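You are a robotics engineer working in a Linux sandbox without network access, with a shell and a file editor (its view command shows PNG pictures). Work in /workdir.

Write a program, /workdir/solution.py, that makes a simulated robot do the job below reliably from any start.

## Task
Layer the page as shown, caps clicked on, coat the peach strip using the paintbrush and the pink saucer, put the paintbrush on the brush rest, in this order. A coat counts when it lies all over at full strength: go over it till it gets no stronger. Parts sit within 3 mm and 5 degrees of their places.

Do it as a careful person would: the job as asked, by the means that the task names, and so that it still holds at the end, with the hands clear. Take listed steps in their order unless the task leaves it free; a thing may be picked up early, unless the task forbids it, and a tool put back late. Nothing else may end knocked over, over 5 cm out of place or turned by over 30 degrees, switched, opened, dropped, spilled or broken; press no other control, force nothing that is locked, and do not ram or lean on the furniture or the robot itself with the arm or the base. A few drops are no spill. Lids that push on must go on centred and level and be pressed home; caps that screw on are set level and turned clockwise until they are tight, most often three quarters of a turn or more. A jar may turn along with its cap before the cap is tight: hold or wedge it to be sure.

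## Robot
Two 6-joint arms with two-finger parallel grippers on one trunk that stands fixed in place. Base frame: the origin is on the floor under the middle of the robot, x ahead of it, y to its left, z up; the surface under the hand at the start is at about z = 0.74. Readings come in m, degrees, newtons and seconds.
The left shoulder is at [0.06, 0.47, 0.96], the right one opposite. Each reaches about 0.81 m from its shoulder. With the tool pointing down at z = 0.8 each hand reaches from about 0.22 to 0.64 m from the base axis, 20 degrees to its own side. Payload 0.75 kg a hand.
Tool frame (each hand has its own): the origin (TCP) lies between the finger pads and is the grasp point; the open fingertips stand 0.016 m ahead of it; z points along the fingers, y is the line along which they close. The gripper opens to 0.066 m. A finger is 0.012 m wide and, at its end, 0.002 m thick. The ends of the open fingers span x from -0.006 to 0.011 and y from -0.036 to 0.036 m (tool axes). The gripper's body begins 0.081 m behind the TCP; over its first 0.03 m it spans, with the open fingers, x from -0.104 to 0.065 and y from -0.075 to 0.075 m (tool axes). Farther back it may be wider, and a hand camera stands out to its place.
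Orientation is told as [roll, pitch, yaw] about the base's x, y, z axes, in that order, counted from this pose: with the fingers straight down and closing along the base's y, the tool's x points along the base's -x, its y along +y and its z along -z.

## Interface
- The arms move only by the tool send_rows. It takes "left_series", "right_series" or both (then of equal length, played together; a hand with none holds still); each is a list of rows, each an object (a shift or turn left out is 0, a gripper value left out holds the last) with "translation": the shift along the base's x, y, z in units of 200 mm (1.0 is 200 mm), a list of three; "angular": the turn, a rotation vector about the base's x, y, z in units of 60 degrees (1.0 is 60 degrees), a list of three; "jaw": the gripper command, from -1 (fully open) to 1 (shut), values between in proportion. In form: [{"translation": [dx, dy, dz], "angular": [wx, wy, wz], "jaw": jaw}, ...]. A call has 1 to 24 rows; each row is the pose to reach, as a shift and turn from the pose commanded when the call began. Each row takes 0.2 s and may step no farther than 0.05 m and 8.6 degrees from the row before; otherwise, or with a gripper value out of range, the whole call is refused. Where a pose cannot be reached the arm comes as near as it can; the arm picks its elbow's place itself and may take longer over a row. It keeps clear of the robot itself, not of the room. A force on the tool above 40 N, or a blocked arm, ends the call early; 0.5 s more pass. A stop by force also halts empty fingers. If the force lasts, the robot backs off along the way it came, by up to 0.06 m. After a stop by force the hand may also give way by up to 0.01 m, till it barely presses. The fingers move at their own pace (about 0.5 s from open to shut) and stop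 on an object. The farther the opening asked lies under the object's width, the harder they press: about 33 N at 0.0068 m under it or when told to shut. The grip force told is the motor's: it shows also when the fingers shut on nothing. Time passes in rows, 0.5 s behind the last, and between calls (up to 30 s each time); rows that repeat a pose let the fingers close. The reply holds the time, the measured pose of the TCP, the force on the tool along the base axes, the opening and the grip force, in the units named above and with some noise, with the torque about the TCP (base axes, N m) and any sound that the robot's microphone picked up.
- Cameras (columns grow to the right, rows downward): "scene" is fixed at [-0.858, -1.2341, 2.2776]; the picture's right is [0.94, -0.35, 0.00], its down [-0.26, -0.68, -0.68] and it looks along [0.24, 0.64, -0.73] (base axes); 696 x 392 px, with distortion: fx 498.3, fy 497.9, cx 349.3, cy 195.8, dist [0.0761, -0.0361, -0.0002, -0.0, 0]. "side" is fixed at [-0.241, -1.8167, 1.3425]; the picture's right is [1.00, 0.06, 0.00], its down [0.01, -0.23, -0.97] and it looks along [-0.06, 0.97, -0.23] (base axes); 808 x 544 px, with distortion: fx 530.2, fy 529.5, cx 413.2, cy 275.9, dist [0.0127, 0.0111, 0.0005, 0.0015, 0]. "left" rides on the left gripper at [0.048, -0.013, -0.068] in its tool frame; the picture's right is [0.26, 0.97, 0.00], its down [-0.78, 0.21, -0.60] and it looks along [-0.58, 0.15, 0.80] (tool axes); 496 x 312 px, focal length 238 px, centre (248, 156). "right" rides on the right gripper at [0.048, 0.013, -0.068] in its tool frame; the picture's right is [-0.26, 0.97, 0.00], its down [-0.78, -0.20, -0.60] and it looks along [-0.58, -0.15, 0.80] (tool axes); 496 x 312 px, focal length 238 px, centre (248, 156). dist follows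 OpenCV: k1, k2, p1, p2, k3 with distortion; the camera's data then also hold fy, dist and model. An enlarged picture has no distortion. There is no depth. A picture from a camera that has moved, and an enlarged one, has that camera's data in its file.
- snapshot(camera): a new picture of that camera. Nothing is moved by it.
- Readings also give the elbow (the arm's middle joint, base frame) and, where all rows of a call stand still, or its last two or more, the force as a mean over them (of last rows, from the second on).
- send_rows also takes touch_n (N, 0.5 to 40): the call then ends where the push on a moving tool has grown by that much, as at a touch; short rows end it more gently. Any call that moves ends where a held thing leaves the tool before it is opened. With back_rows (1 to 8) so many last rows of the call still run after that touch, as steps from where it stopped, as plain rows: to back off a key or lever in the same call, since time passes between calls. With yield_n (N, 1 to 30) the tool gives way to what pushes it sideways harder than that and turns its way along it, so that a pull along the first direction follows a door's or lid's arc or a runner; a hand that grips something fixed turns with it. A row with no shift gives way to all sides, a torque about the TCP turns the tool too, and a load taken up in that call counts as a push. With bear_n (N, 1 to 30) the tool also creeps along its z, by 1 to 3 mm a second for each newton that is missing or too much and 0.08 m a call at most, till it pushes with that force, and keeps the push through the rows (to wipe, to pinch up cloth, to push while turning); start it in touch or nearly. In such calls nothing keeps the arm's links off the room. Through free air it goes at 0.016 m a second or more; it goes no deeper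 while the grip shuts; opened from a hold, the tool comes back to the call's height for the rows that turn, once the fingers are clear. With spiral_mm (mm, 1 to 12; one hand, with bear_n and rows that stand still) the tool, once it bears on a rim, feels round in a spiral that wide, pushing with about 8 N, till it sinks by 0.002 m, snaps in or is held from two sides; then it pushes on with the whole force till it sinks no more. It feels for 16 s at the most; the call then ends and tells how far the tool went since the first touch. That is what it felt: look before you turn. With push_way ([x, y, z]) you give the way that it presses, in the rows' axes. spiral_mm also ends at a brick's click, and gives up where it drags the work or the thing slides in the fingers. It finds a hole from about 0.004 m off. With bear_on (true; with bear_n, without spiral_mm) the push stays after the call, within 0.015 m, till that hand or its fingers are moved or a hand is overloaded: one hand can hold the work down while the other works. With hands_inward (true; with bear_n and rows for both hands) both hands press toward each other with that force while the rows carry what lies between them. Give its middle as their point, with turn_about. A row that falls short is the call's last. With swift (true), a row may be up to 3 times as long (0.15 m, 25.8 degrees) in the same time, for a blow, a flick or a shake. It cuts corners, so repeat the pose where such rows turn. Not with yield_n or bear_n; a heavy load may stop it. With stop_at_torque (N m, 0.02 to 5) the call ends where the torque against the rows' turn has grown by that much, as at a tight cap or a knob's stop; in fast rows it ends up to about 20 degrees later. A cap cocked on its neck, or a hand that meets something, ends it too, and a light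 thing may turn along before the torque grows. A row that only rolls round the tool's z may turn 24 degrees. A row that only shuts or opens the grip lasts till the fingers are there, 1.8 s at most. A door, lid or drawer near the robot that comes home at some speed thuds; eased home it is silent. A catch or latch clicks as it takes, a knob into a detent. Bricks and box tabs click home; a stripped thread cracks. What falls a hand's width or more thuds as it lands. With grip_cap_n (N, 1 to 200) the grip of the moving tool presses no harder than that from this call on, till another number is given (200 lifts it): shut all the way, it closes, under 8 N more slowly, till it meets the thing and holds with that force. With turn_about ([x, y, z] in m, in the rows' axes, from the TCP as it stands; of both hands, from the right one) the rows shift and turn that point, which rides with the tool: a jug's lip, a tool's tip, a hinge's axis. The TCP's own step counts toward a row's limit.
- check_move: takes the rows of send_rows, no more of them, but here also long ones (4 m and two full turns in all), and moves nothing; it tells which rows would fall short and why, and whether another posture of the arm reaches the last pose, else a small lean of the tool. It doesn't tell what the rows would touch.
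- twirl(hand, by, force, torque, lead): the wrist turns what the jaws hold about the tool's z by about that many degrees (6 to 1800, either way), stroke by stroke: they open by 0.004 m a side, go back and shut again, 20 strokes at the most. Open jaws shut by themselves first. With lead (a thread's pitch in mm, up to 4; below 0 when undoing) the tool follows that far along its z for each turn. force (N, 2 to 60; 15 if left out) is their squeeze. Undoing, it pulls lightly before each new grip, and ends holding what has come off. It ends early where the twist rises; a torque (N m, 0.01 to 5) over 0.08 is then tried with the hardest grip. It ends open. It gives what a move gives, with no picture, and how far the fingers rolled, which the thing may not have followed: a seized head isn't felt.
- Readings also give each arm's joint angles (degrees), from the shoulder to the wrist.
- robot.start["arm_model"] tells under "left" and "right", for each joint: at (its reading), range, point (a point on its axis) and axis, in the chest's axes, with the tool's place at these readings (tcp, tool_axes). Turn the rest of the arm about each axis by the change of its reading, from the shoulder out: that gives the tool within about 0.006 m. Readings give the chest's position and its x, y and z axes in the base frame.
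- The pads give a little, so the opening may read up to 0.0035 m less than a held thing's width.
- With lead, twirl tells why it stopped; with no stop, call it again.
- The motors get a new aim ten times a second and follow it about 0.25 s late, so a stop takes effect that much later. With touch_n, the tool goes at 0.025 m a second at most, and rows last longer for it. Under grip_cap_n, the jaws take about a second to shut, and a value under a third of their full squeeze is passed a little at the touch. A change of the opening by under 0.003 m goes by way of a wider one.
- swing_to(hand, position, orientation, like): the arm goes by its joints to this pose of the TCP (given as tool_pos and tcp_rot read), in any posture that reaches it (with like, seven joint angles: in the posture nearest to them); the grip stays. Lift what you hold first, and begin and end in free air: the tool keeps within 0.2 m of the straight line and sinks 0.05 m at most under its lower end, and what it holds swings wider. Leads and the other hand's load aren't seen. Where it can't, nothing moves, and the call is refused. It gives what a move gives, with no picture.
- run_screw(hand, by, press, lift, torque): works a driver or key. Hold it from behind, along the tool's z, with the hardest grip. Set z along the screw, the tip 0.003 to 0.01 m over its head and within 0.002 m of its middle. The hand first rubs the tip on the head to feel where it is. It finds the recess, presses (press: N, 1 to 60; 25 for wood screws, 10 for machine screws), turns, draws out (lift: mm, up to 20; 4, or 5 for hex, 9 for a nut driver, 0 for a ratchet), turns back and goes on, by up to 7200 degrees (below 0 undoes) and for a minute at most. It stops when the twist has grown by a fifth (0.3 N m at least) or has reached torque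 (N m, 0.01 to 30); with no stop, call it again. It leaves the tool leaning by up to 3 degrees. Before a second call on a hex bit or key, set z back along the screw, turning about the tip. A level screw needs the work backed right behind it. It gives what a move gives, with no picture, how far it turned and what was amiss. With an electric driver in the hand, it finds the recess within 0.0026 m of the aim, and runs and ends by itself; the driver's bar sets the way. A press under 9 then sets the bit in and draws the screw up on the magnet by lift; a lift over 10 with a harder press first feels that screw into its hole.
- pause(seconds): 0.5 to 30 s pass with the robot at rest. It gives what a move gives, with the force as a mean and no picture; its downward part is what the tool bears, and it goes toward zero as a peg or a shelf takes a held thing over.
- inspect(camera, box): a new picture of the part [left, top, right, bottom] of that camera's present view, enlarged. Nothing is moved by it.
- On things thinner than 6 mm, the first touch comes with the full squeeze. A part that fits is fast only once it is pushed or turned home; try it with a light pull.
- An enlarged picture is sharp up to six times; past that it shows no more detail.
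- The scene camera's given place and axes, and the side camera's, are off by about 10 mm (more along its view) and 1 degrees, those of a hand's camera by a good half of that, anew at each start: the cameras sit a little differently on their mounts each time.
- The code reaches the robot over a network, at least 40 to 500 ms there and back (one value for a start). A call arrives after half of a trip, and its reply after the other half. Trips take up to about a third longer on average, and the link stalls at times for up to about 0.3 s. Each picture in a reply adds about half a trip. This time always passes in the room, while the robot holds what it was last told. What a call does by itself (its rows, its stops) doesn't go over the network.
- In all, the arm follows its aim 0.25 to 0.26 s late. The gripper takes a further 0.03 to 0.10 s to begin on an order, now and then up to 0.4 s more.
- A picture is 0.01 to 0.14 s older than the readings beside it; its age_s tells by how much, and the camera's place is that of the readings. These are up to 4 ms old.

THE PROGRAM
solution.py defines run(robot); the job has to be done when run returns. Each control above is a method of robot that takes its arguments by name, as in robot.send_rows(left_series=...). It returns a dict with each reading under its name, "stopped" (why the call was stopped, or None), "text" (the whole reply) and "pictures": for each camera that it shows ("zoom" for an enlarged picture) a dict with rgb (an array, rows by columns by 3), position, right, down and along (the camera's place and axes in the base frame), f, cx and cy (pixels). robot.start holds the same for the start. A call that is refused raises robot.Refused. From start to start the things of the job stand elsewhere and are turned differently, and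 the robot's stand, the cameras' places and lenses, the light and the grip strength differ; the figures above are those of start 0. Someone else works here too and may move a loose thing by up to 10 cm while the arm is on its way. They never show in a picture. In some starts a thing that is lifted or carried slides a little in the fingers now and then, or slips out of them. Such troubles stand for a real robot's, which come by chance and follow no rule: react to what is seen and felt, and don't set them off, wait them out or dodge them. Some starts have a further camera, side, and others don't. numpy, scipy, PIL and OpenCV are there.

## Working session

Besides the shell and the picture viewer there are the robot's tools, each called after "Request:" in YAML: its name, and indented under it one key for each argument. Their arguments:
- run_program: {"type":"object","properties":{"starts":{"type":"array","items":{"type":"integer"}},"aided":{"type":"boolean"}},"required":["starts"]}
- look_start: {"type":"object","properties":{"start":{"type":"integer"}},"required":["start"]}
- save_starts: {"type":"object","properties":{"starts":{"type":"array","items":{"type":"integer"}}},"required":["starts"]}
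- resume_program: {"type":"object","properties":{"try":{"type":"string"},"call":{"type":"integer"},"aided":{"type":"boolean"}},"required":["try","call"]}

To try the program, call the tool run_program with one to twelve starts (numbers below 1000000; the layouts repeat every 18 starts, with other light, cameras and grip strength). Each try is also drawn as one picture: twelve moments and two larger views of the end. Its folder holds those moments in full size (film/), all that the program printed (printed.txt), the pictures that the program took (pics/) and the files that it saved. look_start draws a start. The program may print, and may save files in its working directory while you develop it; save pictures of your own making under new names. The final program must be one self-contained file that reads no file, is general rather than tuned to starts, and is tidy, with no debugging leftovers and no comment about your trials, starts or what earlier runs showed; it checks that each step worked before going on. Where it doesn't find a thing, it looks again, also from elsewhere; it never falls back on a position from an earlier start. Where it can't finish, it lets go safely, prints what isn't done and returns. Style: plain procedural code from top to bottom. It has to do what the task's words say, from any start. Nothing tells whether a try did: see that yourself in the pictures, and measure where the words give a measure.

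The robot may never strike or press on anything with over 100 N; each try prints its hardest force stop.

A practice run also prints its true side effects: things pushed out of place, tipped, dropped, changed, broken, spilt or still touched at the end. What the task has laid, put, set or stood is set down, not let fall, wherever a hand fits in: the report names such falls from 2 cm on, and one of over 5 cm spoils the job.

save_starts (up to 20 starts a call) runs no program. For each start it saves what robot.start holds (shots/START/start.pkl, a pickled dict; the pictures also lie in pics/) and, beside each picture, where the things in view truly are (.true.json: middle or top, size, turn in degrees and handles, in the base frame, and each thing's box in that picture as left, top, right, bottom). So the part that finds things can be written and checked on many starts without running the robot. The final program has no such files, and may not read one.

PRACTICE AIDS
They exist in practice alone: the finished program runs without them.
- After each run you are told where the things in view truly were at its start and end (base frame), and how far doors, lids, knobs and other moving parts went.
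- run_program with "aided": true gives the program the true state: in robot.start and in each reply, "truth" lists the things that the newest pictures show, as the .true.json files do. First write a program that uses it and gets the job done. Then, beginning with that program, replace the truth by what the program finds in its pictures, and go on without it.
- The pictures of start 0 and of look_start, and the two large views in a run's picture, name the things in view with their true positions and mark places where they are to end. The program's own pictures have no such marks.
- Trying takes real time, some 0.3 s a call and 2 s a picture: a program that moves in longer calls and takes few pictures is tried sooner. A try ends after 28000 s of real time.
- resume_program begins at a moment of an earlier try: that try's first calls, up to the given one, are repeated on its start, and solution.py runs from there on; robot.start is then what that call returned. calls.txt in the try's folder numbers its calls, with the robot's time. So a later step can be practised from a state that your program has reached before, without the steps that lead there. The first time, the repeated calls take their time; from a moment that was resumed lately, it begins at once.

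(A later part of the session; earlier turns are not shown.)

```bash
cd /workdir; cat src/20_arm.py
```

```text
# ---------------------------------------------------------------- the arms

TABLE_HEIGHT = 0.74
DOWN = np.diag([-1.0, 1.0, -1.0])
FLANGE = np.array([[0.0, 0, 1], [0, 1, 0], [-1, 0, 0]])
UPPER_ARM, FOREARM, HAND = np.hypot(0.3, 0.06), 0.3, 0.1998
LONGEST = 0.597
ELBOW_BEND = np.arctan2(0.06, 0.3)
JOINT_LOW = np.array([-170, -98, 15, -150, 14, -168]) * DEG
JOINT_HIGH = np.array([170, 66, 170, 150, 120, 168]) * DEG
FRICTION = np.array([0.14, 0.8, 0.3, 0.15, 0.2, 0.2]) * DEG
AT_REST = np.array([0, 0.4, 0, 0, 0, 0])
STIFFNESS = np.array([55, 240, 260, 45, 100, 10])
WIDEST = 0.066
HEADROOM = 0.012


def hand_pose(place, yaw=0.0, pitch=0.0):
    """Fingers down, closing across the heading yaw, and leaning toward that heading by pitch."""
    return pose(place, rz(yaw) @ ry(-pitch) @ DOWN)


def forward(side, q):
    """The tool's pose as seen from the shoulder."""
    base = rz(side * q[0])
    forearm = base @ ry(q[1] + q[2] - np.pi / 2)
    tool = forearm @ rx(side * q[3]) @ ry(q[4]) @ rx(side * q[5]) @ FLANGE
    return pose(base @ ry(q[1]) @ [0.06, 0, 0.3] + forearm[:, 0] * FOREARM + tool[:, 2] * HAND, tool)


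def backward(side, tool):
    """Joint angles for a pose as seen from the shoulder; out of reach, the elbow comes out straight."""
    wrist = tool[:3, 3] - HAND * tool[:3, 2]
    bend = np.arccos(np.clip((wrist @ wrist - UPPER_ARM ** 2 - FOREARM ** 2) / (2 * UPPER_ARM * FOREARM), -1, 1))
    swing = np.arctan2(wrist[1], wrist[0])
    lean = np.arctan2(np.hypot(*wrist[:2]), wrist[2]) - ELBOW_BEND
    lean -= np.arctan2(FOREARM * np.sin(bend), UPPER_ARM + FOREARM * np.cos(bend))
    rest = (rz(swing) @ ry(lean + bend + ELBOW_BEND - np.pi / 2)).T @ tool[:3, :3] @ FLANGE.T
    return np.array([side * swing, lean, bend + ELBOW_BEND, side * np.arctan2(rest[1, 0], -rest[2, 0]),
                     np.arccos(np.clip(rest[0, 0], -1, 1)), side * np.arctan2(rest[0, 1], rest[0, 2])])


def levers(side, q):
    """How the tool shifts and turns with each joint; one row to a joint."""
    tool = forward(side, q)
    moved = [forward(side, q + step) for step in np.eye(6) * 1e-4]
    return np.array([np.r_[m[:3, 3] - tool[:3, 3], turn_vector(m[:3, :3] @ tool[:3, :3].T)] for m in moved]) / 1e-4


def make_arm(name, side):
    along = np.array([-0.5762, -0.153 * side, 0.8029])
    right = np.array([-0.2561 * side, 0.9667, -0.0015])
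    axes = Rotation.from_matrix(np.array([right, np.cross(along, right), along]).T).as_matrix()
    told_mount = pose([0.0475, 0.0128 * side, -0.0679 - 0.0003 * side], axes)
    base = np.array([0.06, -0.47 * side, 0.96])
    return Record(name=name, side=side, base=base, told_mount=told_mount, mount=told_mount,
                  offsets=np.zeros(6), shoulder=base - TABLE_HEIGHT * UP, sightings=[], command=None,
                  seen_mount=None, jaw=WIDEST, focal=238.0, held=None, grip=None)


def told_pose(arm):
    angles = world.reply[arm.name + "_tcp_rot"]
    return pose(world.reply[arm.name + "_tool_pos"], Rotation.from_euler("xyz", angles, degrees=True).as_matrix() @ DOWN)


def told_joints(arm):
    return backward(arm.side, shifted(told_pose(arm), -arm.base))


def tool_at(arm, q):
    """Where the tool truly is at these joint readings."""
    return shifted(forward(arm.side, q + arm.offsets), arm.shoulder)


def joints_for(arm, tool):
    return backward(arm.side, shifted(tool, -arm.shoulder)) - arm.offsets


def where(arm):
    return tool_at(arm, told_joints(arm))


def opening(arm):
    return world.reply[arm.name + "_gripper_width"]


def slack(arm, tool):
    """How far the joints are from their limits at this pose; negative where it can't be reached."""
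    q = joints_for(arm, tool)
    wrist = norm(tool[:3, 3] - HAND * tool[:3, 2] - arm.shoulder)
    return min((q - JOINT_LOW).min(), (JOINT_HIGH - q).min(), (LONGEST - wrist) * 10)


def command_for(arm, q, way=0):
    """The command that brings the joints to q against their sag and their friction, moving that way."""
    upper, fore = np.sin(q[1] + ELBOW_BEND), np.sin(q[1] + q[2])
    sag = np.array([0, -0.6 * upper - 0.85 * fore, -0.5 * fore, 0, -0.15, 0]) * DEG
    return shifted(forward(arm.side, q + sag + way * FRICTION), arm.base)


def swing(arm, q):
    """Go to these joint readings by an absolute move, after which the command is known exactly."""
    command = command_for(arm, q)
    angles = Rotation.from_matrix(command[:3, :3] @ DOWN).as_euler("xyz", degrees=True)
    world.reply = world.robot.swing_to(hand=arm.name, position=command[:3, 3].tolist(), orientation=angles.tolist(),
                                       like=np.insert(q / DEG, 2, 0).tolist())
    arm.command = command


def send(arm, commands, **options):
    """Play these commands as rows. Returns False where the robot stopped short."""
    rows = []
    for command in commands:
        rows += between(rows[-1] if rows else arm.command, command, 0.048, 8.3 * DEG)
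    for first in range(0, len(rows), 24):
        part = rows[first:first + 24]
        series = [{"translation": ((row[:3, 3] - arm.command[:3, 3]) / 0.2).tolist(),
                   "angular": (turn_vector(row[:3, :3] @ arm.command[:3, :3].T) / (60 * DEG)).tolist(),
                   "jaw": 1 - 2 * arm.jaw / WIDEST} for row in part]
        world.reply = world.robot.send_rows(**{arm.name + "_series": series}, **options)
        arm.command = part[-1]
        if world.reply["stopped"]:
            swing(arm, told_joints(arm))
            return False
    return True


def follow(arm, path, **options):
    """Run through these joint readings, one to a row, and come to rest at the last."""
    commands, last, way = [], told_joints(arm), np.zeros(6)
    for q in path:
        way = np.where(abs(q - last) > 0.02 * DEG, np.sign(q - last), way)
        commands.append(command_for(arm, q, way))
        last = q
    return send(arm, commands + [commands[-1], command_for(arm, last, AT_REST)], **options)


def move(arm, *goals, step=0.03, **options):
    """Move the tool through these poses along straight lines."""
    path, last = [], where(arm)
    for goal in goals:
        path += [joints_for(arm, tool) for tool in between(last, goal, step, 6 * DEG)]
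        last = goal
    return follow(arm, path, **options)


def travel(arm, goal, step=0.035):
    """Go to goal just above all that stands in the way, turning the joints evenly."""
    heights, points = relief(arm.held)[-1] * bool(arm.sightings), hand_points(arm.jaw)
    if arm.held:
        points = np.vstack([points, carry(inverse(arm.grip), arm.held.points)])

    def lift(tool):
        return max(0, HEADROOM - height_over(heights, carry(tool, points)).min())

    start = where(arm)
    first, last = (joints_for(arm, within_reach(arm, shifted(end, lift(end) * UP))) for end in (start, goal))
    count = int(abs(last - first) @ [0.8, 0.8, 0.6, 0.4, 0.4, 0.2] / 0.008) + 2
    tools = [tool_at(arm, q) for q in np.linspace(first, last, count)]
    lifts = uniform_filter1d(maximum_filter1d([lift(tool) for tool in tools], 13), 7)
    tools = [within_reach(arm, shifted(tool, by * UP)) for tool, by in zip(tools, lifts)]
    path = between(start, tools[0], step, 6 * DEG) + tools[:1] * int(tools[0][2, 3] > start[2, 3] + 5 * MM)
    for tool in tools[1:-1]:
        gap = difference(path[-1], tool)
        if norm(gap[:3]) > 0.8 * step or norm(gap[3:]) > 6 * DEG:
            path.append(tool)
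    path += tools[-1:] * int(tools[-1][2, 3] > goal[2, 3] + 5 * MM) + tools[-1:] + between(tools[-1], goal, step, 6 * DEG)
    return follow(arm, [joints_for(arm, tool) for tool in path])


def within_reach(arm, tool):
    """The pose, drawn toward the shoulder if the arm is too short for it."""
    wrist = tool[:3, 3] - HAND * tool[:3, 2] - arm.shoulder
    most = np.sqrt(max(LONGEST ** 2 - wrist[2] ** 2, 0.01))
    return shifted(tool, wrist * [1, 1, 0] * min(0, most / norm(wrist[:2]) - 1))


def park(arm):
    rest = hand_pose(arm.shoulder + [0.24, 0.02 * arm.side, 0.02])
    if norm(where(arm)[:3, 3] - rest[:3, 3]) > 0.03:
        travel(arm, rest)


def off_by(arm, goal, points):
    """How far these points of the tool are from their places, sideways and (at half weight) in height."""
    gaps = carry(goal, points) - carry(where(arm), points)
    return max(norm(gaps[:, :2]).max(), abs(gaps[:, 2]).max() / 2)


def settle(arm, goal, within=0.7 * MM, points=((0, 0, 0),), tries=7):
    """Edge toward goal till these points of the tool are that near. Returns how near they are.

    The joint that lifts the upper arm sticks, so the others do the fine work.
    """
    def misses(q):
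        tool = tool_at(arm, q)
        return np.r_[((carry(goal, points) - carry(tool, points)) * [1, 1, 0.5]).ravel(), difference(tool, goal)[3:] * 0.03]

    first = None
    for _ in range(tries):
        if off_by(arm, goal, points) < within:
            break
        q = told_joints(arm)
        if abs(joints_for(arm, goal) - q)[1] > 0.6 * DEG:
            move(arm, goal)
            first = None
            continue
        if first is None:
            first, change, way = backward(arm.side, shifted(arm.command, -arm.base)), np.zeros(6), np.zeros(6)
        slopes = np.array([misses(q) - misses(q + step) for step in np.diag([1, 0, 1, 1, 1, 1]) * 1e-4]).T / 1e-4
        step = np.linalg.solve(slopes.T @ slopes + np.eye(6) * 0.03 ** 2, slopes.T @ misses(q))
        moving = abs(step) * norm(slopes.T) > 0.15 * MM
        change += moving * (step + 0.6 * FRICTION * (np.sign(step) - way))
        way = np.where(moving, np.sign(step), way)
        change[1] = -np.clip(change[2] + change[4], -0.6 * DEG, 0.6 * DEG)
        send(arm, [shifted(forward(arm.side, first + change), arm.base)])
    return off_by(arm, goal, points)


def press(arm, goal, force):
    """Go down to goal and push straight down there with about that force."""
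    q = joints_for(arm, goal)
    down = -levers(arm.side, q)[:, 2]
    return send(arm, [command_for(arm, q + down * force / STIFFNESS, np.sign(down) * (abs(down) > 0.05))] * 4)


def set_jaw(arm, width, force=None):
    arm.jaw = float(np.clip(width, 0, WIDEST))
    send(arm, [arm.command], **({"grip_cap_n": force} if force else {}))
    return opening(arm)
```

```bash
cd /workdir; cat src/30_vision.py src/40_calibration.py src/50_find.py
```

```text
# ---------------------------------------------------------------- pictures

CUES = {"page": (0, 0, 0.7), "board": (-0.8, -0.8, 1.0), "blue": (-0.8, 0, 0.8), "peach": (0.9, 0, -0.35),
        "black": (0, -0.3, -0.7), "finger": (-0.4, -0.4, -0.2),
        "handle": (0.1, 0, 0.6), "ferrule": (0.1, 0, 0.6), "paint": (0.4, -1.0, 0.6)}


def view_of(arm, picture):
    axes = Rotation.from_matrix(np.array([picture["right"], picture["down"], picture["along"]]).T).as_matrix()
    told = pose(picture["position"], axes) @ inverse(arm.told_mount)
    rgb = cv2.GaussianBlur(picture["rgb"].astype(np.float32), (0, 0), 0.7)
    view = Record(arm=arm, rgb=rgb, f=picture["f"], centre=np.array([picture["cx"], picture["cy"]]) - 0.5,
                  q=backward(arm.side, shifted(told, -arm.base)), width=opening(arm), cues={})
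    return place_view(view)


def place_view(view):
    """Work out where the camera was, and what its own fingers hide."""
    view.tool = tool_at(view.arm, view.q)
    view.eye = view.tool @ view.arm.mount
    hidden = np.zeros(view.rgb.shape[:2], np.uint8)
    for side in (-1, 1):
        for parts in ((FINGER_TIP, FINGER_WAIST), (FINGER_WAIST, FINGER_ROOT)):
            fill(hidden, view, carry(view.tool, finger_points(view.width, side, *parts)))
    view.fingers = cv2.dilate(hidden, np.ones((7, 7))) > 0
    return view


def look(arm, at=None, span=0.1):
    """A picture of the hand's camera; with at, one enlarged to show that span around that place."""
    if at is None:
        reply = world.robot.snapshot(camera=arm.name)
    else:
        seen = carry(inverse(where(arm) @ arm.mount), at)
        half = np.clip(arm.focal * span / seen[2], 84, 496) / 2 * np.array([1, 312 / 496])
        middle = np.clip(arm.focal * seen[:2] / seen[2] + [248, 156], half, [496, 312] - half)
        reply = world.robot.inspect(camera=arm.name, box=[int(v) for v in np.r_[middle - half, middle + half]])
    return view_of(arm, next(iter(reply["pictures"].values())))


def project(view, points):
    seen = carry(inverse(view.eye), points)
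    return view.f * seen[..., :2] / np.maximum(seen[..., 2:], MM) + view.centre


def depth(view, points):
    return (np.asarray(points) - view.eye[:3, 3]) @ view.eye[:3, 2]


def in_picture(view, pixels, margin=1):
    return ((pixels >= margin) & (pixels <= np.array(view.rgb.shape[1::-1]) - 1 - margin)).all(-1)


def sample(image, pixels, order=1):
    return map_coordinates(image, [pixels[..., 1], pixels[..., 0]], order=order, mode="nearest")


def fill(mask, view, points):
    points = points[depth(view, points) > 0.008]
    if len(points) > 2:
        cv2.fillConvexPoly(mask, cv2.convexHull(project(view, points).round().astype(np.int32)), 1)
    return mask


def from_above(view, xs, ys, height):
    """The picture spread on a level grid (rows along x), and where it shows that level."""
    grid = np.dstack([*np.meshgrid(xs, ys, indexing="ij"), np.full((len(xs), len(ys)), height)])
    pixels = project(view, grid).astype(np.float32)
    shown = in_picture(view, pixels) & (depth(view, grid) > 0.02) & ~sample(view.fingers, pixels, 0)
    return cv2.remap(view.rgb, pixels[..., 0], pixels[..., 1], cv2.INTER_LINEAR), shown


def brassiness(rgb):
    return (rgb[..., 1] - rgb[..., 2]) / (rgb[..., 1] + 12)


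def cue(view, kind):
    """A picture in which things of that kind are brighter than what is around them."""
    if kind not in view.cues:
        view.cues[kind] = view.rgb @ np.float32(CUES[kind]) if kind in CUES else 100 * brassiness(view.rgb).clip(0.1, 0.52)
    return view.cues[kind]


def outline(view, points, spacing):
    """Points along the silhouette of a convex thing, with their pixels and outward normals."""
    points = points[depth(view, points) > 0.015]
    if len(points) < 4:
        return np.zeros((0, 3)), np.zeros((0, 2)), np.zeros((0, 2))
    ring = cv2.convexHull(project(view, points).astype(np.float32), returnPoints=False)[:, 0]
    corners = points[np.r_[ring, ring[0]]]
    pixels, depths = project(view, corners), depth(view, corners)
    sides = np.diff(pixels, axis=0)
    run = np.r_[0, np.cumsum(norm(sides))]
    at = np.arange(spacing / 2, run[-1], spacing)
    i = np.searchsorted(run, at) - 1
    t = ((at - run[i]) / norm(sides)[i])[:, None]
    deep = t * depths[i, None] / (t * depths[i, None] + (1 - t) * depths[i + 1, None])
    found = pixels[i] + t * sides[i]
    keep = in_picture(view, found, 3)
    normals = sides[i, ::-1] * [1, -1] / norm(sides)[i, None]
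    return (corners[i] + deep * (corners[i + 1] - corners[i]))[keep], found[keep], normals[keep]


def behind(view, points, things):
    """Which of these points lie behind the box around one of the things."""
    hidden = np.zeros(len(points), bool)
    for thing in things:
        into = inverse(thing.pose)
        eye = carry(into, view.eye[:3, 3])
        rays = carry(into, points) - eye + 1e-9
        bounds = np.array([thing.points.min(0) - [MM, MM, 0], thing.points.max(0) + [MM, MM, 0]])
        cuts = (bounds[:, None] - eye) / rays
        enter, leave = cuts.min(0).max(1), cuts.max(0).min(1)
        hidden |= (enter < leave) & (enter < 1 - 0.7 * MM / norm(rays)) & (leave > 0)
    return hidden


def trace(view, thing, frame, reach, covers):
    """Seek the thing's edges within reach (pixels) of its silhouette at that pose.

    Returns the silhouette's points, the pixels found for them, their normals and how many were sought.
    """
    points, pixels, normals = outline(view, carry(frame, thing.points), 4)
    if thing.kind == "finger":
        free = carry(inverse(frame), points)[:, 2] > FINGER_WAIST[0, 2] + 2 * MM
    else:
        back = carry(thing.pose @ inverse(frame), points)
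        free = ~sample(view.fingers, pixels, 0) & ~behind(view, back, [c for c in covers if c is not thing])
    if thing.kind in STRIP_WIDTH:
        rise = thing.points[:, 2].max() - carry(inverse(frame), points)[:, 2:]
        free &= ((pixels - project(view, points + rise * frame[:3, 2])) * normals).sum(1) < 1
    points, pixels, normals = points[free], pixels[free], normals[free]
    steps = np.arange(-reach - 1, reach + 1.1, 0.5)
    across = sample(cue(view, thing.kind), pixels[:, None] + steps[:, None] * normals[:, None])
    across = np.maximum.accumulate(across[:, ::-1], axis=1)[:, ::-1]
    if thing.kind not in CUES and reach < 6:
        across = np.minimum(across, across[:, -1:] + 22)
    drop = across[:, :-2] - across[:, 2:]
    best = drop.argmax(1) if len(drop) else np.zeros(0, int)
    i = np.flatnonzero((best > 0) & (best < drop.shape[1] - 1) & (drop.max(1, initial=0) > (4 if thing.kind in CUES else 1.5)))
    before, peak, after = (drop[i, best[i] + k] for k in (-1, 0, 1))
    out = steps[best[i] + 1] + 0.25 * (before - after) / (before - 2 * peak + after - 1e-6)
    return points[i], pixels[i] + out[:, None] * normals[i], normals[i], len(points)


def align(pairs, frame, doubt, reach, covers=()):
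    """Move things as one, about frame and within doubt, till their outlines fit; pairs holds (view, thing).

    Returns the move, its information matrix, the number of edge points that fit and their share.
    """
    moved = np.eye(4)
    for reach in [reach] + [r for r in (30, 20, 13, 9, 6, 4, 3, 2) if r <= reach]:
        traces = [(view, *trace(view, thing, moved @ thing.pose, reach, covers)) for view, thing in pairs]
        traces = [(view, carry(inverse(moved), points), *rest) for view, points, *rest in traces]
        for _ in range(4):
            misses, slopes, now = [], [], moved @ frame
            for view, points, pixels, normals, _ in traces:
                points = carry(moved, points)
                shown = project(view, points)
                inward = -((shown - view.centre) * normals).sum(1, keepdims=True)
                pull = np.hstack([view.f * normals, inward]) / depth(view, points)[:, None]
                pull = pull @ view.eye[:3, :3].T @ now[:3, :3]
                misses.append(((pixels - shown) * normals).sum(1))
                slopes.append(np.hstack([pull, np.cross(carry(inverse(now), points), pull)]))
            misses, slopes = np.concatenate(misses), np.vstack(slopes)
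            weights = 1 / (1 + (misses / (0.3 + reach / 6)) ** 2)
            information = slopes.T @ (slopes * weights[:, None])
            step = np.linalg.solve(information + np.diag(doubt ** -2),
                                   slopes.T @ (weights * misses) - difference(frame, now) / doubt ** 2)
            moved = now @ nudge(step) @ inverse(frame)
    fitting = int((abs(misses) < 1).sum())
    return Record(moved=moved, information=information, count=fitting,
                  share=fitting / max(1, sum(found[-1] for found in traces)))


def locate(views, thing, doubt, reach, covers=()):
    """Fit one thing to the views; the result also holds its pose."""
    fit = align([(view, thing) for view in views], thing.pose, doubt, reach, covers)
    fit.pose = fit.moved @ thing.pose
    return fit


def locate_held(view, thing, grip, reach=9):
    """Fit a thing in the fingers, which grip it at about that pose. The result also holds the true grip."""
    thing.pose = view.tool @ inverse(grip)
    fit = align([(view, thing)], view.tool, np.array([3 * MM, 0.6 * MM, 3 * MM, DEG, 4 * DEG, DEG]), reach)
    fit.pose = fit.moved @ thing.pose
    fit.grip = inverse(fit.pose) @ view.tool
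    return fit

# ---------------------------------------------------------------- calibration

TOUR = {"left": ((-0.14, 0.25, 0.20, 0, -10), (-0.13, 0.10, 0.13, 35, 5), (-0.07, 0.14, 0.13, -50, 15),
                 (0.0, 0.04, 0.22, -25, 0), (-0.08, 0.02, 0.12, -45, 30), (-0.14, 0.02, 0.2, -15, -15)),
        "right": ((-0.13, -0.05, 0.22, 10, -12), (-0.13, -0.06, 0.11, -20, 5), (-0.07, -0.07, 0.12, 50, 25),
                  (0.08, -0.12, 0.2, 25, -10), (0.02, -0.26, 0.2, 80, -20), (0.08, -0.38, 0.22, 0, -20),
                  (-0.13, -0.42, 0.22, 0, -20), (-0.13, -0.24, 0.22, 0, -20))}


def find_board(view):
    """Match the pattern of page and strips to the view. Returns the move from where it was expected."""
    cell = 0.005
    xs, ys = np.arange(-0.4, 0.9, cell), np.arange(-0.9, 0.9, cell)
    top, shown = from_above(view, xs, ys, PAGE_TOP)
    red, green, blue = cv2.split(cv2.blur(top, (3, 3)))
    level = np.median(green[shown]) if shown.any() else 128
    classes = np.dstack([blue - red > 8, (blue > level) & (abs(red - blue) < 0.16 * red),
                         (green < level) & (red > blue) & (red < 1.75 * blue)])
    classes = ((classes - 0.4) * shown[..., None]).astype(np.float32)
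    best = (-np.inf, None)
    for yaw in np.arange(-18, 19, 3) * DEG:
        pattern = np.zeros((110, 190, 3), np.float32)
        layers = [(world.board, (0, 0, 0.4)), (world.page, (0, 1, 0))]
        for thing, weight in layers + [(s, (2 * (s.kind == "blue"), 0, 0)) for s in world.strips]:
            cells = carry(pose(rotation=rz(yaw)) @ thing.pose, thing.points)[:, 1::-1] / cell + [95, 55]
            cv2.fillConvexPoly(pattern, cv2.convexHull(cells.round().astype(np.int32)), weight)
        _, score, _, (column, row) = cv2.minMaxLoc(cv2.matchTemplate(classes, pattern, cv2.TM_CCORR))
        if score > best[0]:
            best = (score, pose([xs[row + 55], ys[column + 95], 0], rz(yaw)))
    return best[1]


def landmarks():
    return [world.board, world.page] + [strip for strip in world.strips if strip.kind != "black"]


def sight(view, reach=6, doubt=spread(3, 1), least=60):
    """Find the camera's true pose from the landmarks, and calibrate the arm anew with it."""
    fit = align([(view, thing) for thing in landmarks()], view.eye, doubt, reach, landmarks() + world.strips)
    if fit.count < least or fit.share < 0.35:
        return False
    unsure = np.linalg.inv(fit.information / 4 + np.diag(doubt ** -2))
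    view.arm.sightings.append((view.q, inverse(fit.moved) @ view.eye, unsure))
    calibrate(view.arm)
    place_view(view)
    return True


def calibrate(arm):
    """Fit the joints' offsets, the shoulder's place and the camera's mount to all sightings, the newest above all."""
    weights = [np.linalg.inv(np.linalg.cholesky(unsure + np.diag(spread(0.5, 0.12) ** 2)))
               for _, _, unsure in arm.sightings[:-1]]
    weights.append(np.linalg.inv(np.linalg.cholesky(arm.sightings[-1][2] + np.diag(spread(0.15, 0.06) ** 2))))
    height = arm.base[2] - TABLE_HEIGHT

    seen_mount, mount_weight = arm.seen_mount

    def misses(x):
        mount = seen_mount @ nudge(x[9:])
        found = [weight @ difference(eye, shifted(forward(arm.side, q + x[:6]), x[6:9]) @ mount)
                 for (q, eye, _), weight in zip(arm.sightings, weights)]
        return np.r_[np.concatenate(found), x[:6] / (3 * DEG), (x[8] - height) / 0.005, mount_weight @ x[9:]]

    x, trust = np.r_[arm.offsets, arm.shoulder, difference(seen_mount, arm.mount)], np.ones(6 * len(weights) + 13)
    for _ in range(6):
        now = misses(x)
        slopes = np.array([misses(x + step) - now for step in np.eye(len(x)) * 1e-5]).T / 1e-5
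        step = np.linalg.lstsq(slopes * trust[:, None], -now * trust, rcond=None)[0]
        x = x + step
        trust[:-13] = np.repeat((1 + (misses(x)[:-13].reshape(-1, 6) ** 2).sum(1) / 20) ** -0.5, 6)
        if abs(step).max() < 1e-4 and trust.min() > 0.7:
            break
    arm.offsets, arm.shoulder, arm.mount = x[:6], x[6:9], seen_mount @ nudge(x[9:])


def fit_mount(arm, views):
    """Find where the camera sits on the hand from the outlines of the fingers at several openings."""
    best = None
    for shift in np.vstack([np.zeros(3), np.eye(3), -np.eye(3)]) * 8 * MM:
        arm.mount = shifted(arm.told_mount, shift)
        pairs = [(place_view(view), body("finger", view.tool, finger_points(view.width, side, FINGER_TIP, FINGER_WAIST)))
                 for view in views for side in (-1, 1)]
        fit = align(pairs, views[0].eye, spread(8, 0.7), 30)
        if best is None or fit.count > best[0].count:
            best = (fit, inverse(views[0].tool) @ inverse(fit.moved) @ views[0].eye)
        if fit.share > 0.85:
            break
    fit, arm.mount = best
    arm.seen_mount = (arm.mount, np.linalg.cholesky(fit.information + np.diag(spread(8, 0.7) ** -2)).T)
    return fit.share > 0.7


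def find_self(arm, view):
    """A sighting for an arm that isn't calibrated yet."""
    if arm.sightings and sight(view, 13, spread(20, 3), 80):
        return True
    view.eye = inverse(find_board(view)) @ view.eye
    return sight(view, 13, spread(30, 6), 100)


def calibrate_arm(arm):
    """Find the board and the arm's own errors. Returns the views taken on the way."""
    for ahead, across in ((0.27, 0.42), (0.33, 0.42), (0.27, 0.28), (0.33, 0.55), (0.22, 0.5)):
        travel(arm, hand_pose(arm.shoulder + [ahead, across * arm.side, 0.0]))
        views = []
        for width in (0.012, 0.038, WIDEST):
            set_jaw(arm, width)
            views.append(look(arm))
        if fit_mount(arm, views) and find_self(arm, place_view(views[-1])):
            break
    else:
        raise Trouble("the %s camera doesn't find the board" % arm.name)
    views = views[-1:]
    for x, y, z, yaw, pitch in TOUR[arm.name]:
        travel(arm, within_reach(arm, hand_pose([x, y, z], yaw * DEG, pitch * DEG)))
        views.append(look(arm))
        find_self(arm, views[-1])
    if len(arm.sightings) < 4:
        raise Trouble("the %s camera loses sight of the board" % arm.name)
    return [place_view(view) for view in views]


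# ---------------------------------------------------------------- finding things

def sight_line(view, pixel, heights, above):
    """Where the ray through this pixel first comes that near to the ground."""
    ray = view.eye[:3, :3] @ np.r_[(pixel - view.centre) / view.f, 1]
    points = view.eye[:3, 3] + np.arange(0.03, 0.6, 0.001)[:, None] * ray / norm(ray)
    low = np.flatnonzero(height_over(heights, points) < above)
    return points[low[0]] if len(low) else None


def on_table(place):
    return -0.24 < place[0] < 0.26 and -0.63 < place[1] < 0.6


def brass_spots(view):
    """Places in this view where there may be a loose cap."""
    heights = relief(world.brush, world.saucer, *world.caps, *world.posts, *world.fixtures[1:])[0]
    brass = brassiness(view.rgb)
    around = cv2.medianBlur((brass.clip(0, 1) * 255).astype(np.uint8), 41) / 255
    mask = cv2.morphologyEx(np.uint8((brass > 0.42) & (brass > around + 0.1) & ~view.fingers), cv2.MORPH_CLOSE, np.ones((5, 5)))
    _, _, stats, middles = cv2.connectedComponentsWithStats(mask)
    spots = []
    for (_, _, wide, high, area), middle in zip(stats[1:], middles[1:]):
        place = sight_line(view, middle, heights, 6.5 * MM)
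        if place is not None and on_table(place) and min(norm(p.pose[:2, 3] - place[:2]) for p in world.posts) > 0.011:
            size = view.f * 0.014 / depth(view, place)
            if size > 8 and area > 0.15 * size ** 2 and max(wide, high) < 3 * size:
                spots.append(place)
    return spots


def face_shades(view, frame, height, radii):
    """The brightness of a cap's face on rings of these radii."""
    pixels = project(view, carry(frame, turned([(r, height) for r in radii])))
    return np.log(sample(view.rgb[..., 1], pixels) + 10).reshape(len(radii), -1)


def fit_cap(view, place):
    """The cap near that place, be it upright, lying or upside down; None if there is none."""
    ground = height_at(relief(world.brush, world.saucer, *world.caps, *world.posts)[0], place)
    covers = [thing for thing in things() if thing.kind in ("board", "block", *STRIP_WIDTH)]
    ray = (place - view.eye[:3, 3]) / norm(place - view.eye[:3, 3])
    attitudes = [(np.eye(3), 6, 0.5), (ry(np.pi), 6, 0.5)] + [(rz(a * DEG) @ ry(np.pi / 2), 7, 15) for a in range(0, 360, 30)]
    fits = []
    for rotation, height, turning in attitudes:
        middle = place + ray * (ground + height * MM - place[2]) / ray[2]
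        cap = body("cap", pose(middle, rotation), CAP)
        fit = align([(view, cap)], pose(middle), np.r_[4 * MM, 4 * MM, 0.7 * MM, DEG, DEG, turning * DEG], 13, covers)
        cap.pose = fit.moved @ cap.pose
        facing = ray @ cap.pose[:3, 2]
        face = -6 if facing > 0 else 4.8
        rim = np.ptp(face_shades(view, cap.pose, face, (6.1, 7, 7.9)), axis=0) > 0.08
        flat = face_shades(view, cap.pose, face, (4.7, 5.4, 6.1))
        inner = face_shades(view, cap.pose, face, (2.4, 3, 3.3, 3.6))
        hole = flat[:2].min(0) - inner.min(0) > 0.1 + 2 * np.ptp(flat[:2], axis=0)
        cap.score = fit.share + 0.15 * rim.mean() + np.clip(1.5 * facing, -0.5, 0.5) * (hole.mean() - 0.35) - 0.35 * np.clip(-1.5 * facing, 0, 0.5)
        cap.dbg = (fit.share, rim.mean(), hole.mean(), facing, fit.count)
        fits.append(cap)
    return sorted(fits, key=lambda cap: -cap.score)
```

```bash
cd /workdir; cat dev/hooks.py dev/lib.py dev/tour.py dev/t17.py dev/x18.py; python3 dev/lay.py | head -80
```

```text
# ================= debug hooks
import pickle, copy, time, os
import sys,types
_m=types.ModuleType('rec'); _m.Record=Record; Record.__module__='rec'; sys.modules['rec']=_m
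np.set_printoptions(precision=4,suppress=True,linewidth=200)
DBG=Record(n=0,calls=0,views=[],truth=None)
class Spy:
    def __init__(s,r): s.r=r; s.start=r.start; s.Refused=r.Refused
    def __getattr__(s,k):
        f=getattr(s.r,k)
        def g(**a):
            r=f(**a); DBG.calls+=1
            if 'truth' in r: DBG.truth=r['truth']
            if r.get('stopped'): print('  [%d] STOPPED'%DBG.calls,r['stopped'])
            for l in r.get('text','').split('\n'):
                if any(w in l.lower() for w in('sound','heard','click','thud')): print('  [%d]'%DBG.calls,l[:200])
            return r
        return g
_view_of=view_of
def view_of(arm,picture):
    v=_view_of(arm,picture); v.n=DBG.calls
    w=copy.deepcopy({k:x for k,x in vars(world).items() if k not in('robot','reply','views')}) if getattr(DBG,'deep',0) else None
    pickle.dump(dict(picture=picture,arm=arm,width=v.width,world=w,truth=DBG.truth),open('v%04d.pkl'%DBG.calls,'wb'))
    return v
_sight=sight
def sight(view,*a,**k):
    e=view.eye.copy(); ok=_sight(view,*a,**k); arm=view.arm
    d=difference(e,arm.sightings[-1][1]) if ok else np.zeros(6); d2=difference(view.eye,arm.sightings[-1][1]) if ok else d
    print('  [%d] sight'%view.n,arm.name,ok,(d[:3]*1e3).round(1),(d[3:]/DEG).round(2),'left',(d2[:3]*1e3).round(1),(d2[3:]/DEG).round(2)); return ok
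def showcal(arm): print(arm.name,'off',(arm.offsets/DEG).round(2),'sh',arm.shoulder.round(4),'mount',((arm.mount-arm.told_mount)[:3,3]*1e3).round(1),(turn_vector(arm.mount[:3,:3]@arm.told_mount[:3,:3].T)/DEG).round(2))
def ckpt(name=''):
    print('CKPT',name,DBG.calls); pickle.dump({k:x for k,x in vars(world).items() if k!='robot'},open('ckpt%d.pkl'%DBG.calls,'wb'))
def restore(robot,run,n):
    import glob
    vars(world).update(pickle.load(open((glob.glob('/workdir/runs/%s/ckpt%d.pkl'%(run,n)) or glob.glob('/workdir/runs/%s*/ckpt%d.pkl'%(run,n)))[0],'rb'))); world.robot=Spy(robot); DBG.calls=n
def truth(name,cam='scene'):
    r=world.robot.snapshot(camera=cam)
    for t in r.get('truth',[]):
        if name in t['name']: print('   T',t['name'],t.get('centre'),t.get('yaw'),t.get('tilt'),t.get('foot_top_z'),t.get('now',''))
def state(arm,tag=''):
    r=world.reply; T=where(arm); print('  [%d]'%DBG.calls,tag,(T[:3,3]*1e3).round(1),'F',r[arm.name+'_ft_force'],r.get(arm.name+'_mean force'),'w',opening(arm),r[arm.name+'_finger_force'])
import glob,json,pickle,sys,time,__main__
exec(''.join(open(f).read() for f in sorted(glob.glob('/workdir/src/*.py'))))
import sys,types
_m=types.ModuleType('rec'); _m.Record=Record; Record.__module__='rec'; sys.modules['rec']=_m
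from mont import montage
np.set_printoptions(precision=4,suppress=True,linewidth=200)
def draw(view,things,covers=None,sc=1,fingers=False,reach=3):
    im=cv2.resize(view.rgb[...,::-1].clip(0,255).astype(np.uint8),None,fx=sc,fy=sc,interpolation=cv2.INTER_CUBIC)
    for t in things:
        for u in outline(view,carry(t.pose,t.points),5/sc)[1]: cv2.circle(im,tuple(np.int32((u+.5)*sc)),0 if sc>1 else 1,(0,255,0),-1)
        if covers is not None:
            for u in trace(view,t,t.pose,reach,covers)[1]: cv2.circle(im,tuple(np.int32((u+.5)*sc)),1,(0,0,255),-1)
    if fingers: e=cv2.Canny(cv2.resize(view.fingers.astype(np.uint8)*255,None,fx=sc,fy=sc),50,100)>0; im[e]=(255,0,255)
    cv2.putText(im,str(getattr(view,'n','')),(3,14),0,.5,(0,255,255),1)
    return im
def rundir(run): return (glob.glob('/workdir/runs/%s'%run) or sorted(glob.glob('/workdir/runs/%s*'%run)))[-1]
def loadview(run,n,arm=None):
    d=pickle.load(open(rundir(run)+'/v%04d.pkl'%n,'rb'))
    if d.get('world'): vars(world).update(d['world'])
    a=arm or d['arm']; world.reply={a.name+'_gripper_width':d['width']}; v=view_of(a,d['picture']); v.n=n; v.truth=d['truth']; return v
def nums(run): return [int(f[-8:-4]) for f in sorted(glob.glob(rundir(run)+'/v*.pkl'))]
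def show(ims,cols=3,sc=1,name='a'): cv2.imwrite('/workdir/view/%s.png'%name,montage(ims,cols,sc))
def showcal(arm): print(arm.name,'off',(arm.offsets/DEG).round(2),'sh',arm.shoulder.round(4),'mount',((arm.mount-arm.told_mount)[:3,3]*1e3).round(1),(turn_vector(arm.mount[:3,:3]@arm.told_mount[:3,:3].T)/DEG).round(2))
def six(d): return np.r_[d[:3]*1e3,d[3:]/DEG].round(2)
from lib import *
def tour(k):
    run=('036_start%d' if k<9 else '037_start%d')%(k+18)
    w=pickle.load(open(rundir(run)+'/ckpt47.pkl','rb')); vars(world).update(w); rep=world.reply
    V=[]
    for n in world.tour:
        d=pickle.load(open(rundir(run)+'/v%04d.pkl'%n,'rb')); V.append(loadview(run,n,getattr(world,d['arm'].name)))
    world.reply=rep
    return V
if __name__=='__main__':
    V=tour(int(sys.argv[1])); show([draw(v,[]) for v in V[:9]],3,1); show([draw(v,[]) for v in V[9:]],3,1,'b')
from t16 import *
Z=zooms(); lay_out_board(); Z.sort(key=lambda v:-(v.cap['tilt'] if v.cap else 200)); ims=[]
def tilt(c): return np.arccos(np.clip(c.pose[2,2],-1,1))/DEG
t0=time.time(); E=[]
for v in Z:
    H=relief()[0]
    p=v.cap['p']+[.001,-.0015,0] if v.cap else sight_line(v,v.centre*0+[248,156],H,.0065)
    if p is None: continue
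    F=fit_cap(v,p); b=F[0]; o=[f for f in F if f.pose[:3,2]@b.pose[:3,2]<.8][0]
    ray=p-v.eye[:3,3]; ang=np.arccos(-ray[2]/norm(ray))/DEG
    ok=v.cap is not None and abs(tilt(b)-v.cap['tilt'])<20
    e=((b.pose[:3,3]-p+[.001,-.0015,0])*1e3).round(1)
    if ok: E.append(np.r_[e,ang,b.score,b.score-o.score,b.dbg[0]])
    if not ok or b.score-o.score<.15 or b.dbg[0]<.7 or v.cap["tilt"]>5 or b.dbg[2]>.15: print(v.s,v.n,v.cap['tilt'] if v.cap else '-','ang %d'%ang,'->%d %.2f'%(tilt(b),b.score),np.round(b.dbg,2),'| %d %.2f'%(tilt(o),o.score),e,'' if ok or not v.cap else 'WRONG')
E=np.array(E); print(len(E),np.percentile(E,[0,10,50,90,100],axis=0).round(2),(time.time()-t0)/len(Z))
_fs=find_self
def find_self(arm,view):
    ok=_fs(arm,view)
    if arm.name=='right' and len(arm.sightings)>2:
        for p in brass_spots(view):
            if sum(norm(p-s)<.012 for s in world.seen)<2: world.seen.append(p); look(arm,p,.1)
    return ok
def run(robot):
    import io,contextlib
    world.robot=Spy(robot); world.reply=robot.start; lay_out_board(); world.seen=[]
    world.left,world.right=L,R=make_arm('left',-1),make_arm('right',1)
    T=robot.start['truth']
    with contextlib.redirect_stdout(open('log.txt','w')):
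        for arm in (L,R): swing(arm,told_joints(arm))
        park(L); v=calibrate_arm(R); showcal(R)
        J=np.array([t['centre'] for t in T if 'journal' in t['name']][0]); J[2]=.74
        lay={(.49,.1):[(-168,-282,6),(-183,-386,6)],(.44,.05):[(169,-159,6),(171,-336,6),(10,-97,15)],(.54,.05):[(15,-427,7),(-180,-338,6)],(.44,0):[(158,-164,7),(-158,-367,6)],(.54,.15):[(-176,-141,6),(-109,-256,15)]}[tuple(J[:2].round(2))]
        set_jaw(R,.03)
        for c in lay:
            c=np.array(c)*MM; a=np.arctan2(*(c-R.shoulder)[1::-1])
            for yaw,p in ((0,0),(0,35),(70,-30),(-70,30)):
                g=shifted(hand_pose(c,a+yaw*DEG,p*DEG)@pose([-.0036,0,-.012]),.04*UP)
                if slack(R,g)>0 and room(relief(),carry(g,hand_points(.03)))>0:
                    travel(R,g); sight(look(R)); look(R,c,.1)
    ckpt()
0 [0.44 0.05] caps (21,-314,15) (136,-112,15) (129,-246,15) (50,-276,15) (-33,-455,6) (-157,38,7)t89 | brush (74,-242,29)y171 t3 | sau (56,-430,13)t14 | leaf  
1 [0.49 0.  ] caps (96,-211,15) (-101,-484,6) (-6,-98,15) (-168,-239,6) (99,-256,15) (-157,-177,7)t87 | brush (-23,-235,30)y0 t1 | sau (85,-388,15)t0 | leaf  
2 [0.49 0.  ] caps (-143,3,15) (-127,-404,15) (16,-407,15) (149,-155,15) (-168,-111,6) (-48,-213,15) | brush (-89,-204,24)y-145 t9 | sau (126,-378,15)t0 | leaf  
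3 [0.54 0.05] caps (-124,-190,15) (5,-207,15) (-180,-338,6) (81,-272,15) | brush (-23,-237,16)y-36 t1 | sau (125,-349,15)t0 | leaf  
4 [ 0.54 -0.05] caps (-138,-291,15) (68,-214,15) (-186,-20,6) (31,-203,15) (-97,-96,15) (-133,-329,15) | brush (-23,-235,30)y0 t1 | sau (142,-328,15)t0 | leaf  
5 [0.49 0.1 ] caps (-140,-251,15) (-31,-258,15) (-145,-377,15) (145,-216,15) (-14,-100,15) | brush (83,-245,16)y-141 t1 | sau (32,-435,12)t12 | leaf  
6 [0.49 0.  ] caps (-165,-12,6) (-139,-262,15) (-8,-477,6) (-129,-354,15) (-21,-222,15) (-114,-481,6) | brush (-41,-259,21)y94 t6 | sau (106,-290,15)t0 | leaf  
7 [0.44 0.  ] caps (-158,-367,6) (-170,-86,6) (-5,-280,15) (61,-371,15) (-182,-231,6) | brush (67,-237,28)y-178 t3 | sau (96,-257,15)t0 | leaf  
8 [0.44 0.05] caps (-98,-210,15) (169,-159,6)t180 (10,-97,15) (171,-336,6)t180 (60,-485,6) (2,-477,6) | brush (69,-227,24)y2 t8 | sau (83,-364,15)t0 | leaf  
9 [0.44 0.1 ] caps (143,-192,15) (-138,-52,15) (-124,-466,6) (-182,-405,6) (-9,-281,15) (88,-242,15) | brush (40,-197,28)y-91 t9 | sau (103,-358,15)t0 | leaf  
10 [0.49 0.1 ] caps (115,-296,15) (-183,-386,6) (-64,-268,15) (-127,-83,15) (67,-99,15) (-168,-282,6)t180 | brush (-23,-235,30)y0 t1 | sau (-49,-510,6)t0 | leaf  
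11 [0.49 0.05] caps (-133,-473,6) (-78,-267,15) (-143,-102,15) (65,-100,15) (18,-471,6) (-72,-99,15) | brush (-23,-235,30)y0 t1 | sau (-24,-367,15)t0 | leaf  
12 [0.49 0.  ] caps (-36,-234,15) (-69,-501,6) (-86,-207,15) (54,-367,15) (140,-235,15) (-11,-390,15) | brush (-113,-250,21)y50 t14 | sau (135,-353,15)t0 | leaf  
13 [0.54 0.15] caps (-176,-141,6) (-115,-412,15) (-178,-35,6) (-109,-256,15) (21,-275,15) | brush (-58,-210,28)y-38 t8 | sau (33,-352,15)t0 | leaf  
14 [0.44 0.15] caps (-184,-345,6) (-50,-411,15) (-131,-412,15) (-126,-206,15) (-141,-353,15) (144,-135,15) | brush (-23,-235,30)y0 t1 | sau (68,-389,15)t0 | leaf  
15 [ 0.44 -0.05] caps (-181,-335,6) (141,-134,15) (-128,-177,15) (-106,-479,6) (-143,-230,15) (144,-103,15) | brush (37,-204,27)y-88 t8 | sau (94,-376,15)t0 | leaf  
16 [0.49 0.05] caps (-147,-415,15) (135,-244,15) (98,-352,15) (-145,-374,15) (66,-358,15) (0,-328,15) | brush (84,-242,21)y125 t9 | sau (10,-441,12)t10 | leaf  
17 [ 0.44 -0.05] caps (-175,-193,6) (-170,-109,6) (-117,-474,6) (115,-436,6) (-77,-480,6) | brush (-126,-266,16)y102 t1 | sau (68,-362,15)t0 | leaf  
```

```bash
cd /workdir; cat dev/x4.py dev/x14.py dev/x16.py dev/ptools.py
```

```text
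def strip(arm,s,seat,pitch=10):
    G=hand_pose([-.064,0,.016-.001],0,pitch*DEG); set_jaw(arm,min(WIDEST,STRIP_WIDTH[s.kind]+.014))
    travel(arm,shifted(s.pose@G,.03*UP))
    move(arm,s.pose@G,step=.01); n=DBG.calls; print('settle',settle(arm,s.pose@G,1*MM)*1e3,DBG.calls-n); state(arm,'at')
    set_jaw(arm,0,10); state(arm,'gripped')
    travel(arm,shifted(seat@G,(.049-seat[2,3])*UP),.075,.03); v=look(arm)
    s.pose=v.tool@inverse(G); s.laid=None; sight(v); s.pose=v.tool@inverse(G)
    f=locate_held(v,s,G); print('held',difference(s.pose,f.pose)*1e3,f.share); G=f.grip
    holes=carry(inverse(G),[[-POST_X,0,0],[POST_X,0,0]])
    top=.041 if seat[1,3]==0 else .037
    n=DBG.calls; print('settle',settle(arm,shifted(seat@G,(top+.003-seat[2,3])*UP),points=holes)*1e3,DBG.calls-n)
    move(arm,shifted(seat@G,.003*UP),step=.004); state(arm,'down')
    set_jaw(arm,min(WIDEST,STRIP_WIDTH[s.kind]+.010)); move(arm,shifted(seat@G,.05*UP)); s.pose=seat; s.laid=True
def landmarks():
    return [world.board, world.page] + [strip for strip in world.strips if strip.kind != "black" and strip.laid is not None]
def run(robot):
    restore(robot,'012',42); L,R=world.left,world.right; S=list(world.strips)
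    strip(L,S[1],pose([0,POST_Y,PAGE_TOP])); park(L)
    strip(R,S[0],pose([0,-POST_Y,PAGE_TOP])); park(R)
    strip(L,S[2],pose([0,-POST_Y,PAGE_TOP+.004]))
    strip(L,S[3],pose([0,POST_Y,PAGE_TOP+.004]))
    strip(L,S[4],pose([0,0,PAGE_TOP+.008]))
    park(L); truth('strip'); ckpt()
def brush_at(tip,yaw,slope,roll=0): return pose(tip,rz(yaw*DEG)@ry(slope*DEG)@rx(roll*DEG))@pose([-.118,0,0])
def tr(tag,cam,J=(.44,.05,.74)):
    r=world.robot.snapshot(camera=cam); T={t['name']:t for t in r.get('truth',[])}
    if 'paintbrush' in T and 'paintbrush bristles' in T:
        b,h=T['paintbrush'],T['paintbrush bristles']; c=np.array(b['centre'])-J; p=np.array(h['pivot'])-J
        W=where(world.right); Ti=inverse(W)
        print('   T',tag,'pivot',(p*1e3).round(),'bend',h['now'],'in tool: c',(carry(Ti,c)*1e3).round(),'p',(carry(Ti,p)*1e3).round(),'ax',(np.array(h['axis'])@W[:3,:3]).round(2),'w',opening(world.right))
        x=(p-c)/norm(p-c); y=np.array(h['axis'],float); y-=x*(x@y); y/=norm(y); y*=np.sign(y@W[:3,1])
        return inverse(pose(p-x*.096,np.array([x,y,np.cross(x,y)]).T))@W
    else: print('   T',tag,'unseen')
XS,YS=np.arange(-.099,.1,.002),np.arange(-.027,.028,.002)
def pink(arm):
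    v=look(arm,[0,0,.033],.26); top,shown=from_above(v,XS,YS,.033); return top
def tint(top): return np.log((top[...,2]+1)/(top[...,1]+1))
def run(robot):
    restore(robot,'023',115); DBG.calls=142; L,R=world.left,world.right; arm=R; arm.jaw=.03; swing(arm,told_joints(arm))
    B2=pose([-.024,-.235,.030]); G=hand_pose([-.015,0,.009],0,45*DEG)
    travel(arm,shifted(B2@G,.03*UP)); move(arm,shifted(B2@G,.004*UP),step=.015); settle(arm,B2@G); set_jaw(arm,0,200)
    move(arm,shifted(B2@G,.08*UP)); G=tr('lifted','right')
    travel(L,hand_pose([.0,.19,.17],-90*DEG,-5*DEG)); v=look(L); sight(v); t0=pink(L); print('rgb',t0[20:80,4:-4].mean((0,1)))
    S=np.array([.056,-.43,0]); world.G=G; world.t0=t0; ckpt()
    def dip():
        travel(arm,brush_at(S+[0,0,.04],20,55)@G,.2); move(arm,brush_at(S+[0,0,.013],20,55)@G,step=.01); tr('dip','right'); world.reply=world.robot.pause(seconds=1)
        move(arm,brush_at(S+[0,0,.08],20,55)@G)
    dip()
    for k in range(6):
        T=brush_at([.03,0,.028],45,35)@G
        travel(arm,shifted(T,.02*UP),.2 if k==0 else .1); move(arm,T,step=.01); 
        if k<2: print('slack',slack(arm,T)); tr('touch','left')
        T=brush_at([-.06,0,.028],45,35)@G; move(arm,T,step=.01)
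        if k<2: tr('end','left')
        move(arm,shifted(T,.03*UP),shifted(T,[0,-.1,.05])); t=tint(pink(L))-tint(t0)
        print(k,'across',(t[30:60].mean(0)[::2]*100).round().astype(int),'along',(t[:,11:17].mean(1)[::5]*100).round().astype(int))
    ckpt()
def brush_at(tip,yaw,slope,roll=0): return pose(tip,rz(yaw*DEG)@ry(slope*DEG)@rx(roll*DEG))@pose([-.118,0,0])
def tr(tag,cam,J=(.44,.05,.74)):
    r=world.robot.snapshot(camera=cam); T={t['name']:t for t in r.get('truth',[])}
    if 'paintbrush' in T and 'paintbrush bristles' in T:
        b,h=T['paintbrush'],T['paintbrush bristles']; c=np.array(b['centre'])-J; p=np.array(h['pivot'])-J
        W=where(world.right); Ti=inverse(W)
        print('   T',tag,'pivot',(p*1e3).round(),'bend',h['now'],'in tool: c',(carry(Ti,c)*1e3).round(),'p',(carry(Ti,p)*1e3).round(),'ax',(np.array(h['axis'])@W[:3,:3]).round(2),'w',opening(world.right))
        x=(p-c)/norm(p-c); y=np.array(h['axis'],float); y-=x*(x@y); y/=norm(y); y*=np.sign(y@W[:3,1])
        return inverse(pose(p-x*.096,np.array([x,y,np.cross(x,y)]).T))@W
    else: print('   T',tag,'unseen')
XS,YS=np.arange(-.099,.1,.002),np.arange(-.027,.028,.002)
def pink(arm):
    v=look(arm,[0,0,.033],.26); top,shown=from_above(v,XS,YS,.033); return top
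def tint(top): return np.log((top[...,2]+1)/(top[...,1]+1))
def run(robot):
    restore(robot,'034',241); L,R=world.left,world.right; arm=R; G=world.G
    S=np.array([.056,-.43,0])
    travel(L,hand_pose([.0,.19,.17],-90*DEG,-5*DEG)); v=look(L); sight(v)
    def dip():
        travel(arm,brush_at(S+[0,0,.04],20,55)@G,.2); move(arm,brush_at(S+[0,0,.013],20,55)@G,step=.01); tr('dip','right'); world.reply=world.robot.pause(seconds=1)
        move(arm,brush_at(S+[0,0,.08],20,55)@G)
    for k,y in enumerate((0,0,0,0,0,0)):
        if k in (2,4): dip()
        T=brush_at([.06,y,.026],45,35)@G
        travel(arm,shifted(T,.02*UP),.2 if k%2==0 else .1); move(arm,T,step=.01)
        if k%2==0: tr('a','left')
        T=brush_at([0,y,.026],45,35)@G; move(arm,T,step=.01)
        if k%2==0: tr('b','left')
        T=brush_at([-.062,y,.026],45,35)@G; move(arm,T,step=.01)
        if k%2==0: tr('c','left')
        move(arm,shifted(T,.03*UP),shifted(T,[0,-.1,.05])); pink(L)
    ckpt()
def brush_at(tip,yaw,slope,roll=0): return pose(tip,rz(yaw*DEG)@ry(slope*DEG)@rx(roll*DEG))@pose([-.118,0,0])
def tr(tag,cam,J=(.44,.05,.74)):
    r=world.robot.snapshot(camera=cam); T={t['name']:t for t in r.get('truth',[])}
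    if 'paintbrush' in T and 'paintbrush bristles' in T:
        b,h=T['paintbrush'],T['paintbrush bristles']; c=np.array(b['centre'])-J; p=np.array(h['pivot'])-J
        W=where(world.right); Ti=inverse(W)
        print('   T',tag,'pivot',(p*1e3).round(),'bend',h['now'],'in tool: c',(carry(Ti,c)*1e3).round(),'p',(carry(Ti,p)*1e3).round(),'ax',(np.array(h['axis'])@W[:3,:3]).round(2),'w',opening(world.right))
        x=(p-c)/norm(p-c); y=np.array(h['axis'],float); y-=x*(x@y); y/=norm(y); y*=np.sign(y@W[:3,1])
        return inverse(pose(p-x*.096,np.array([x,y,np.cross(x,y)]).T))@W
    else: print('   T',tag,'unseen')
XS,YS=np.arange(-.099,.1,.002),np.arange(-.027,.028,.002)
def pink(arm):
    v=look(arm,[0,0,.033],.26); top,shown=from_above(v,XS,YS,.033); return top
def tint(top): return np.log((top[...,2]+1)/(top[...,1]+1))
```

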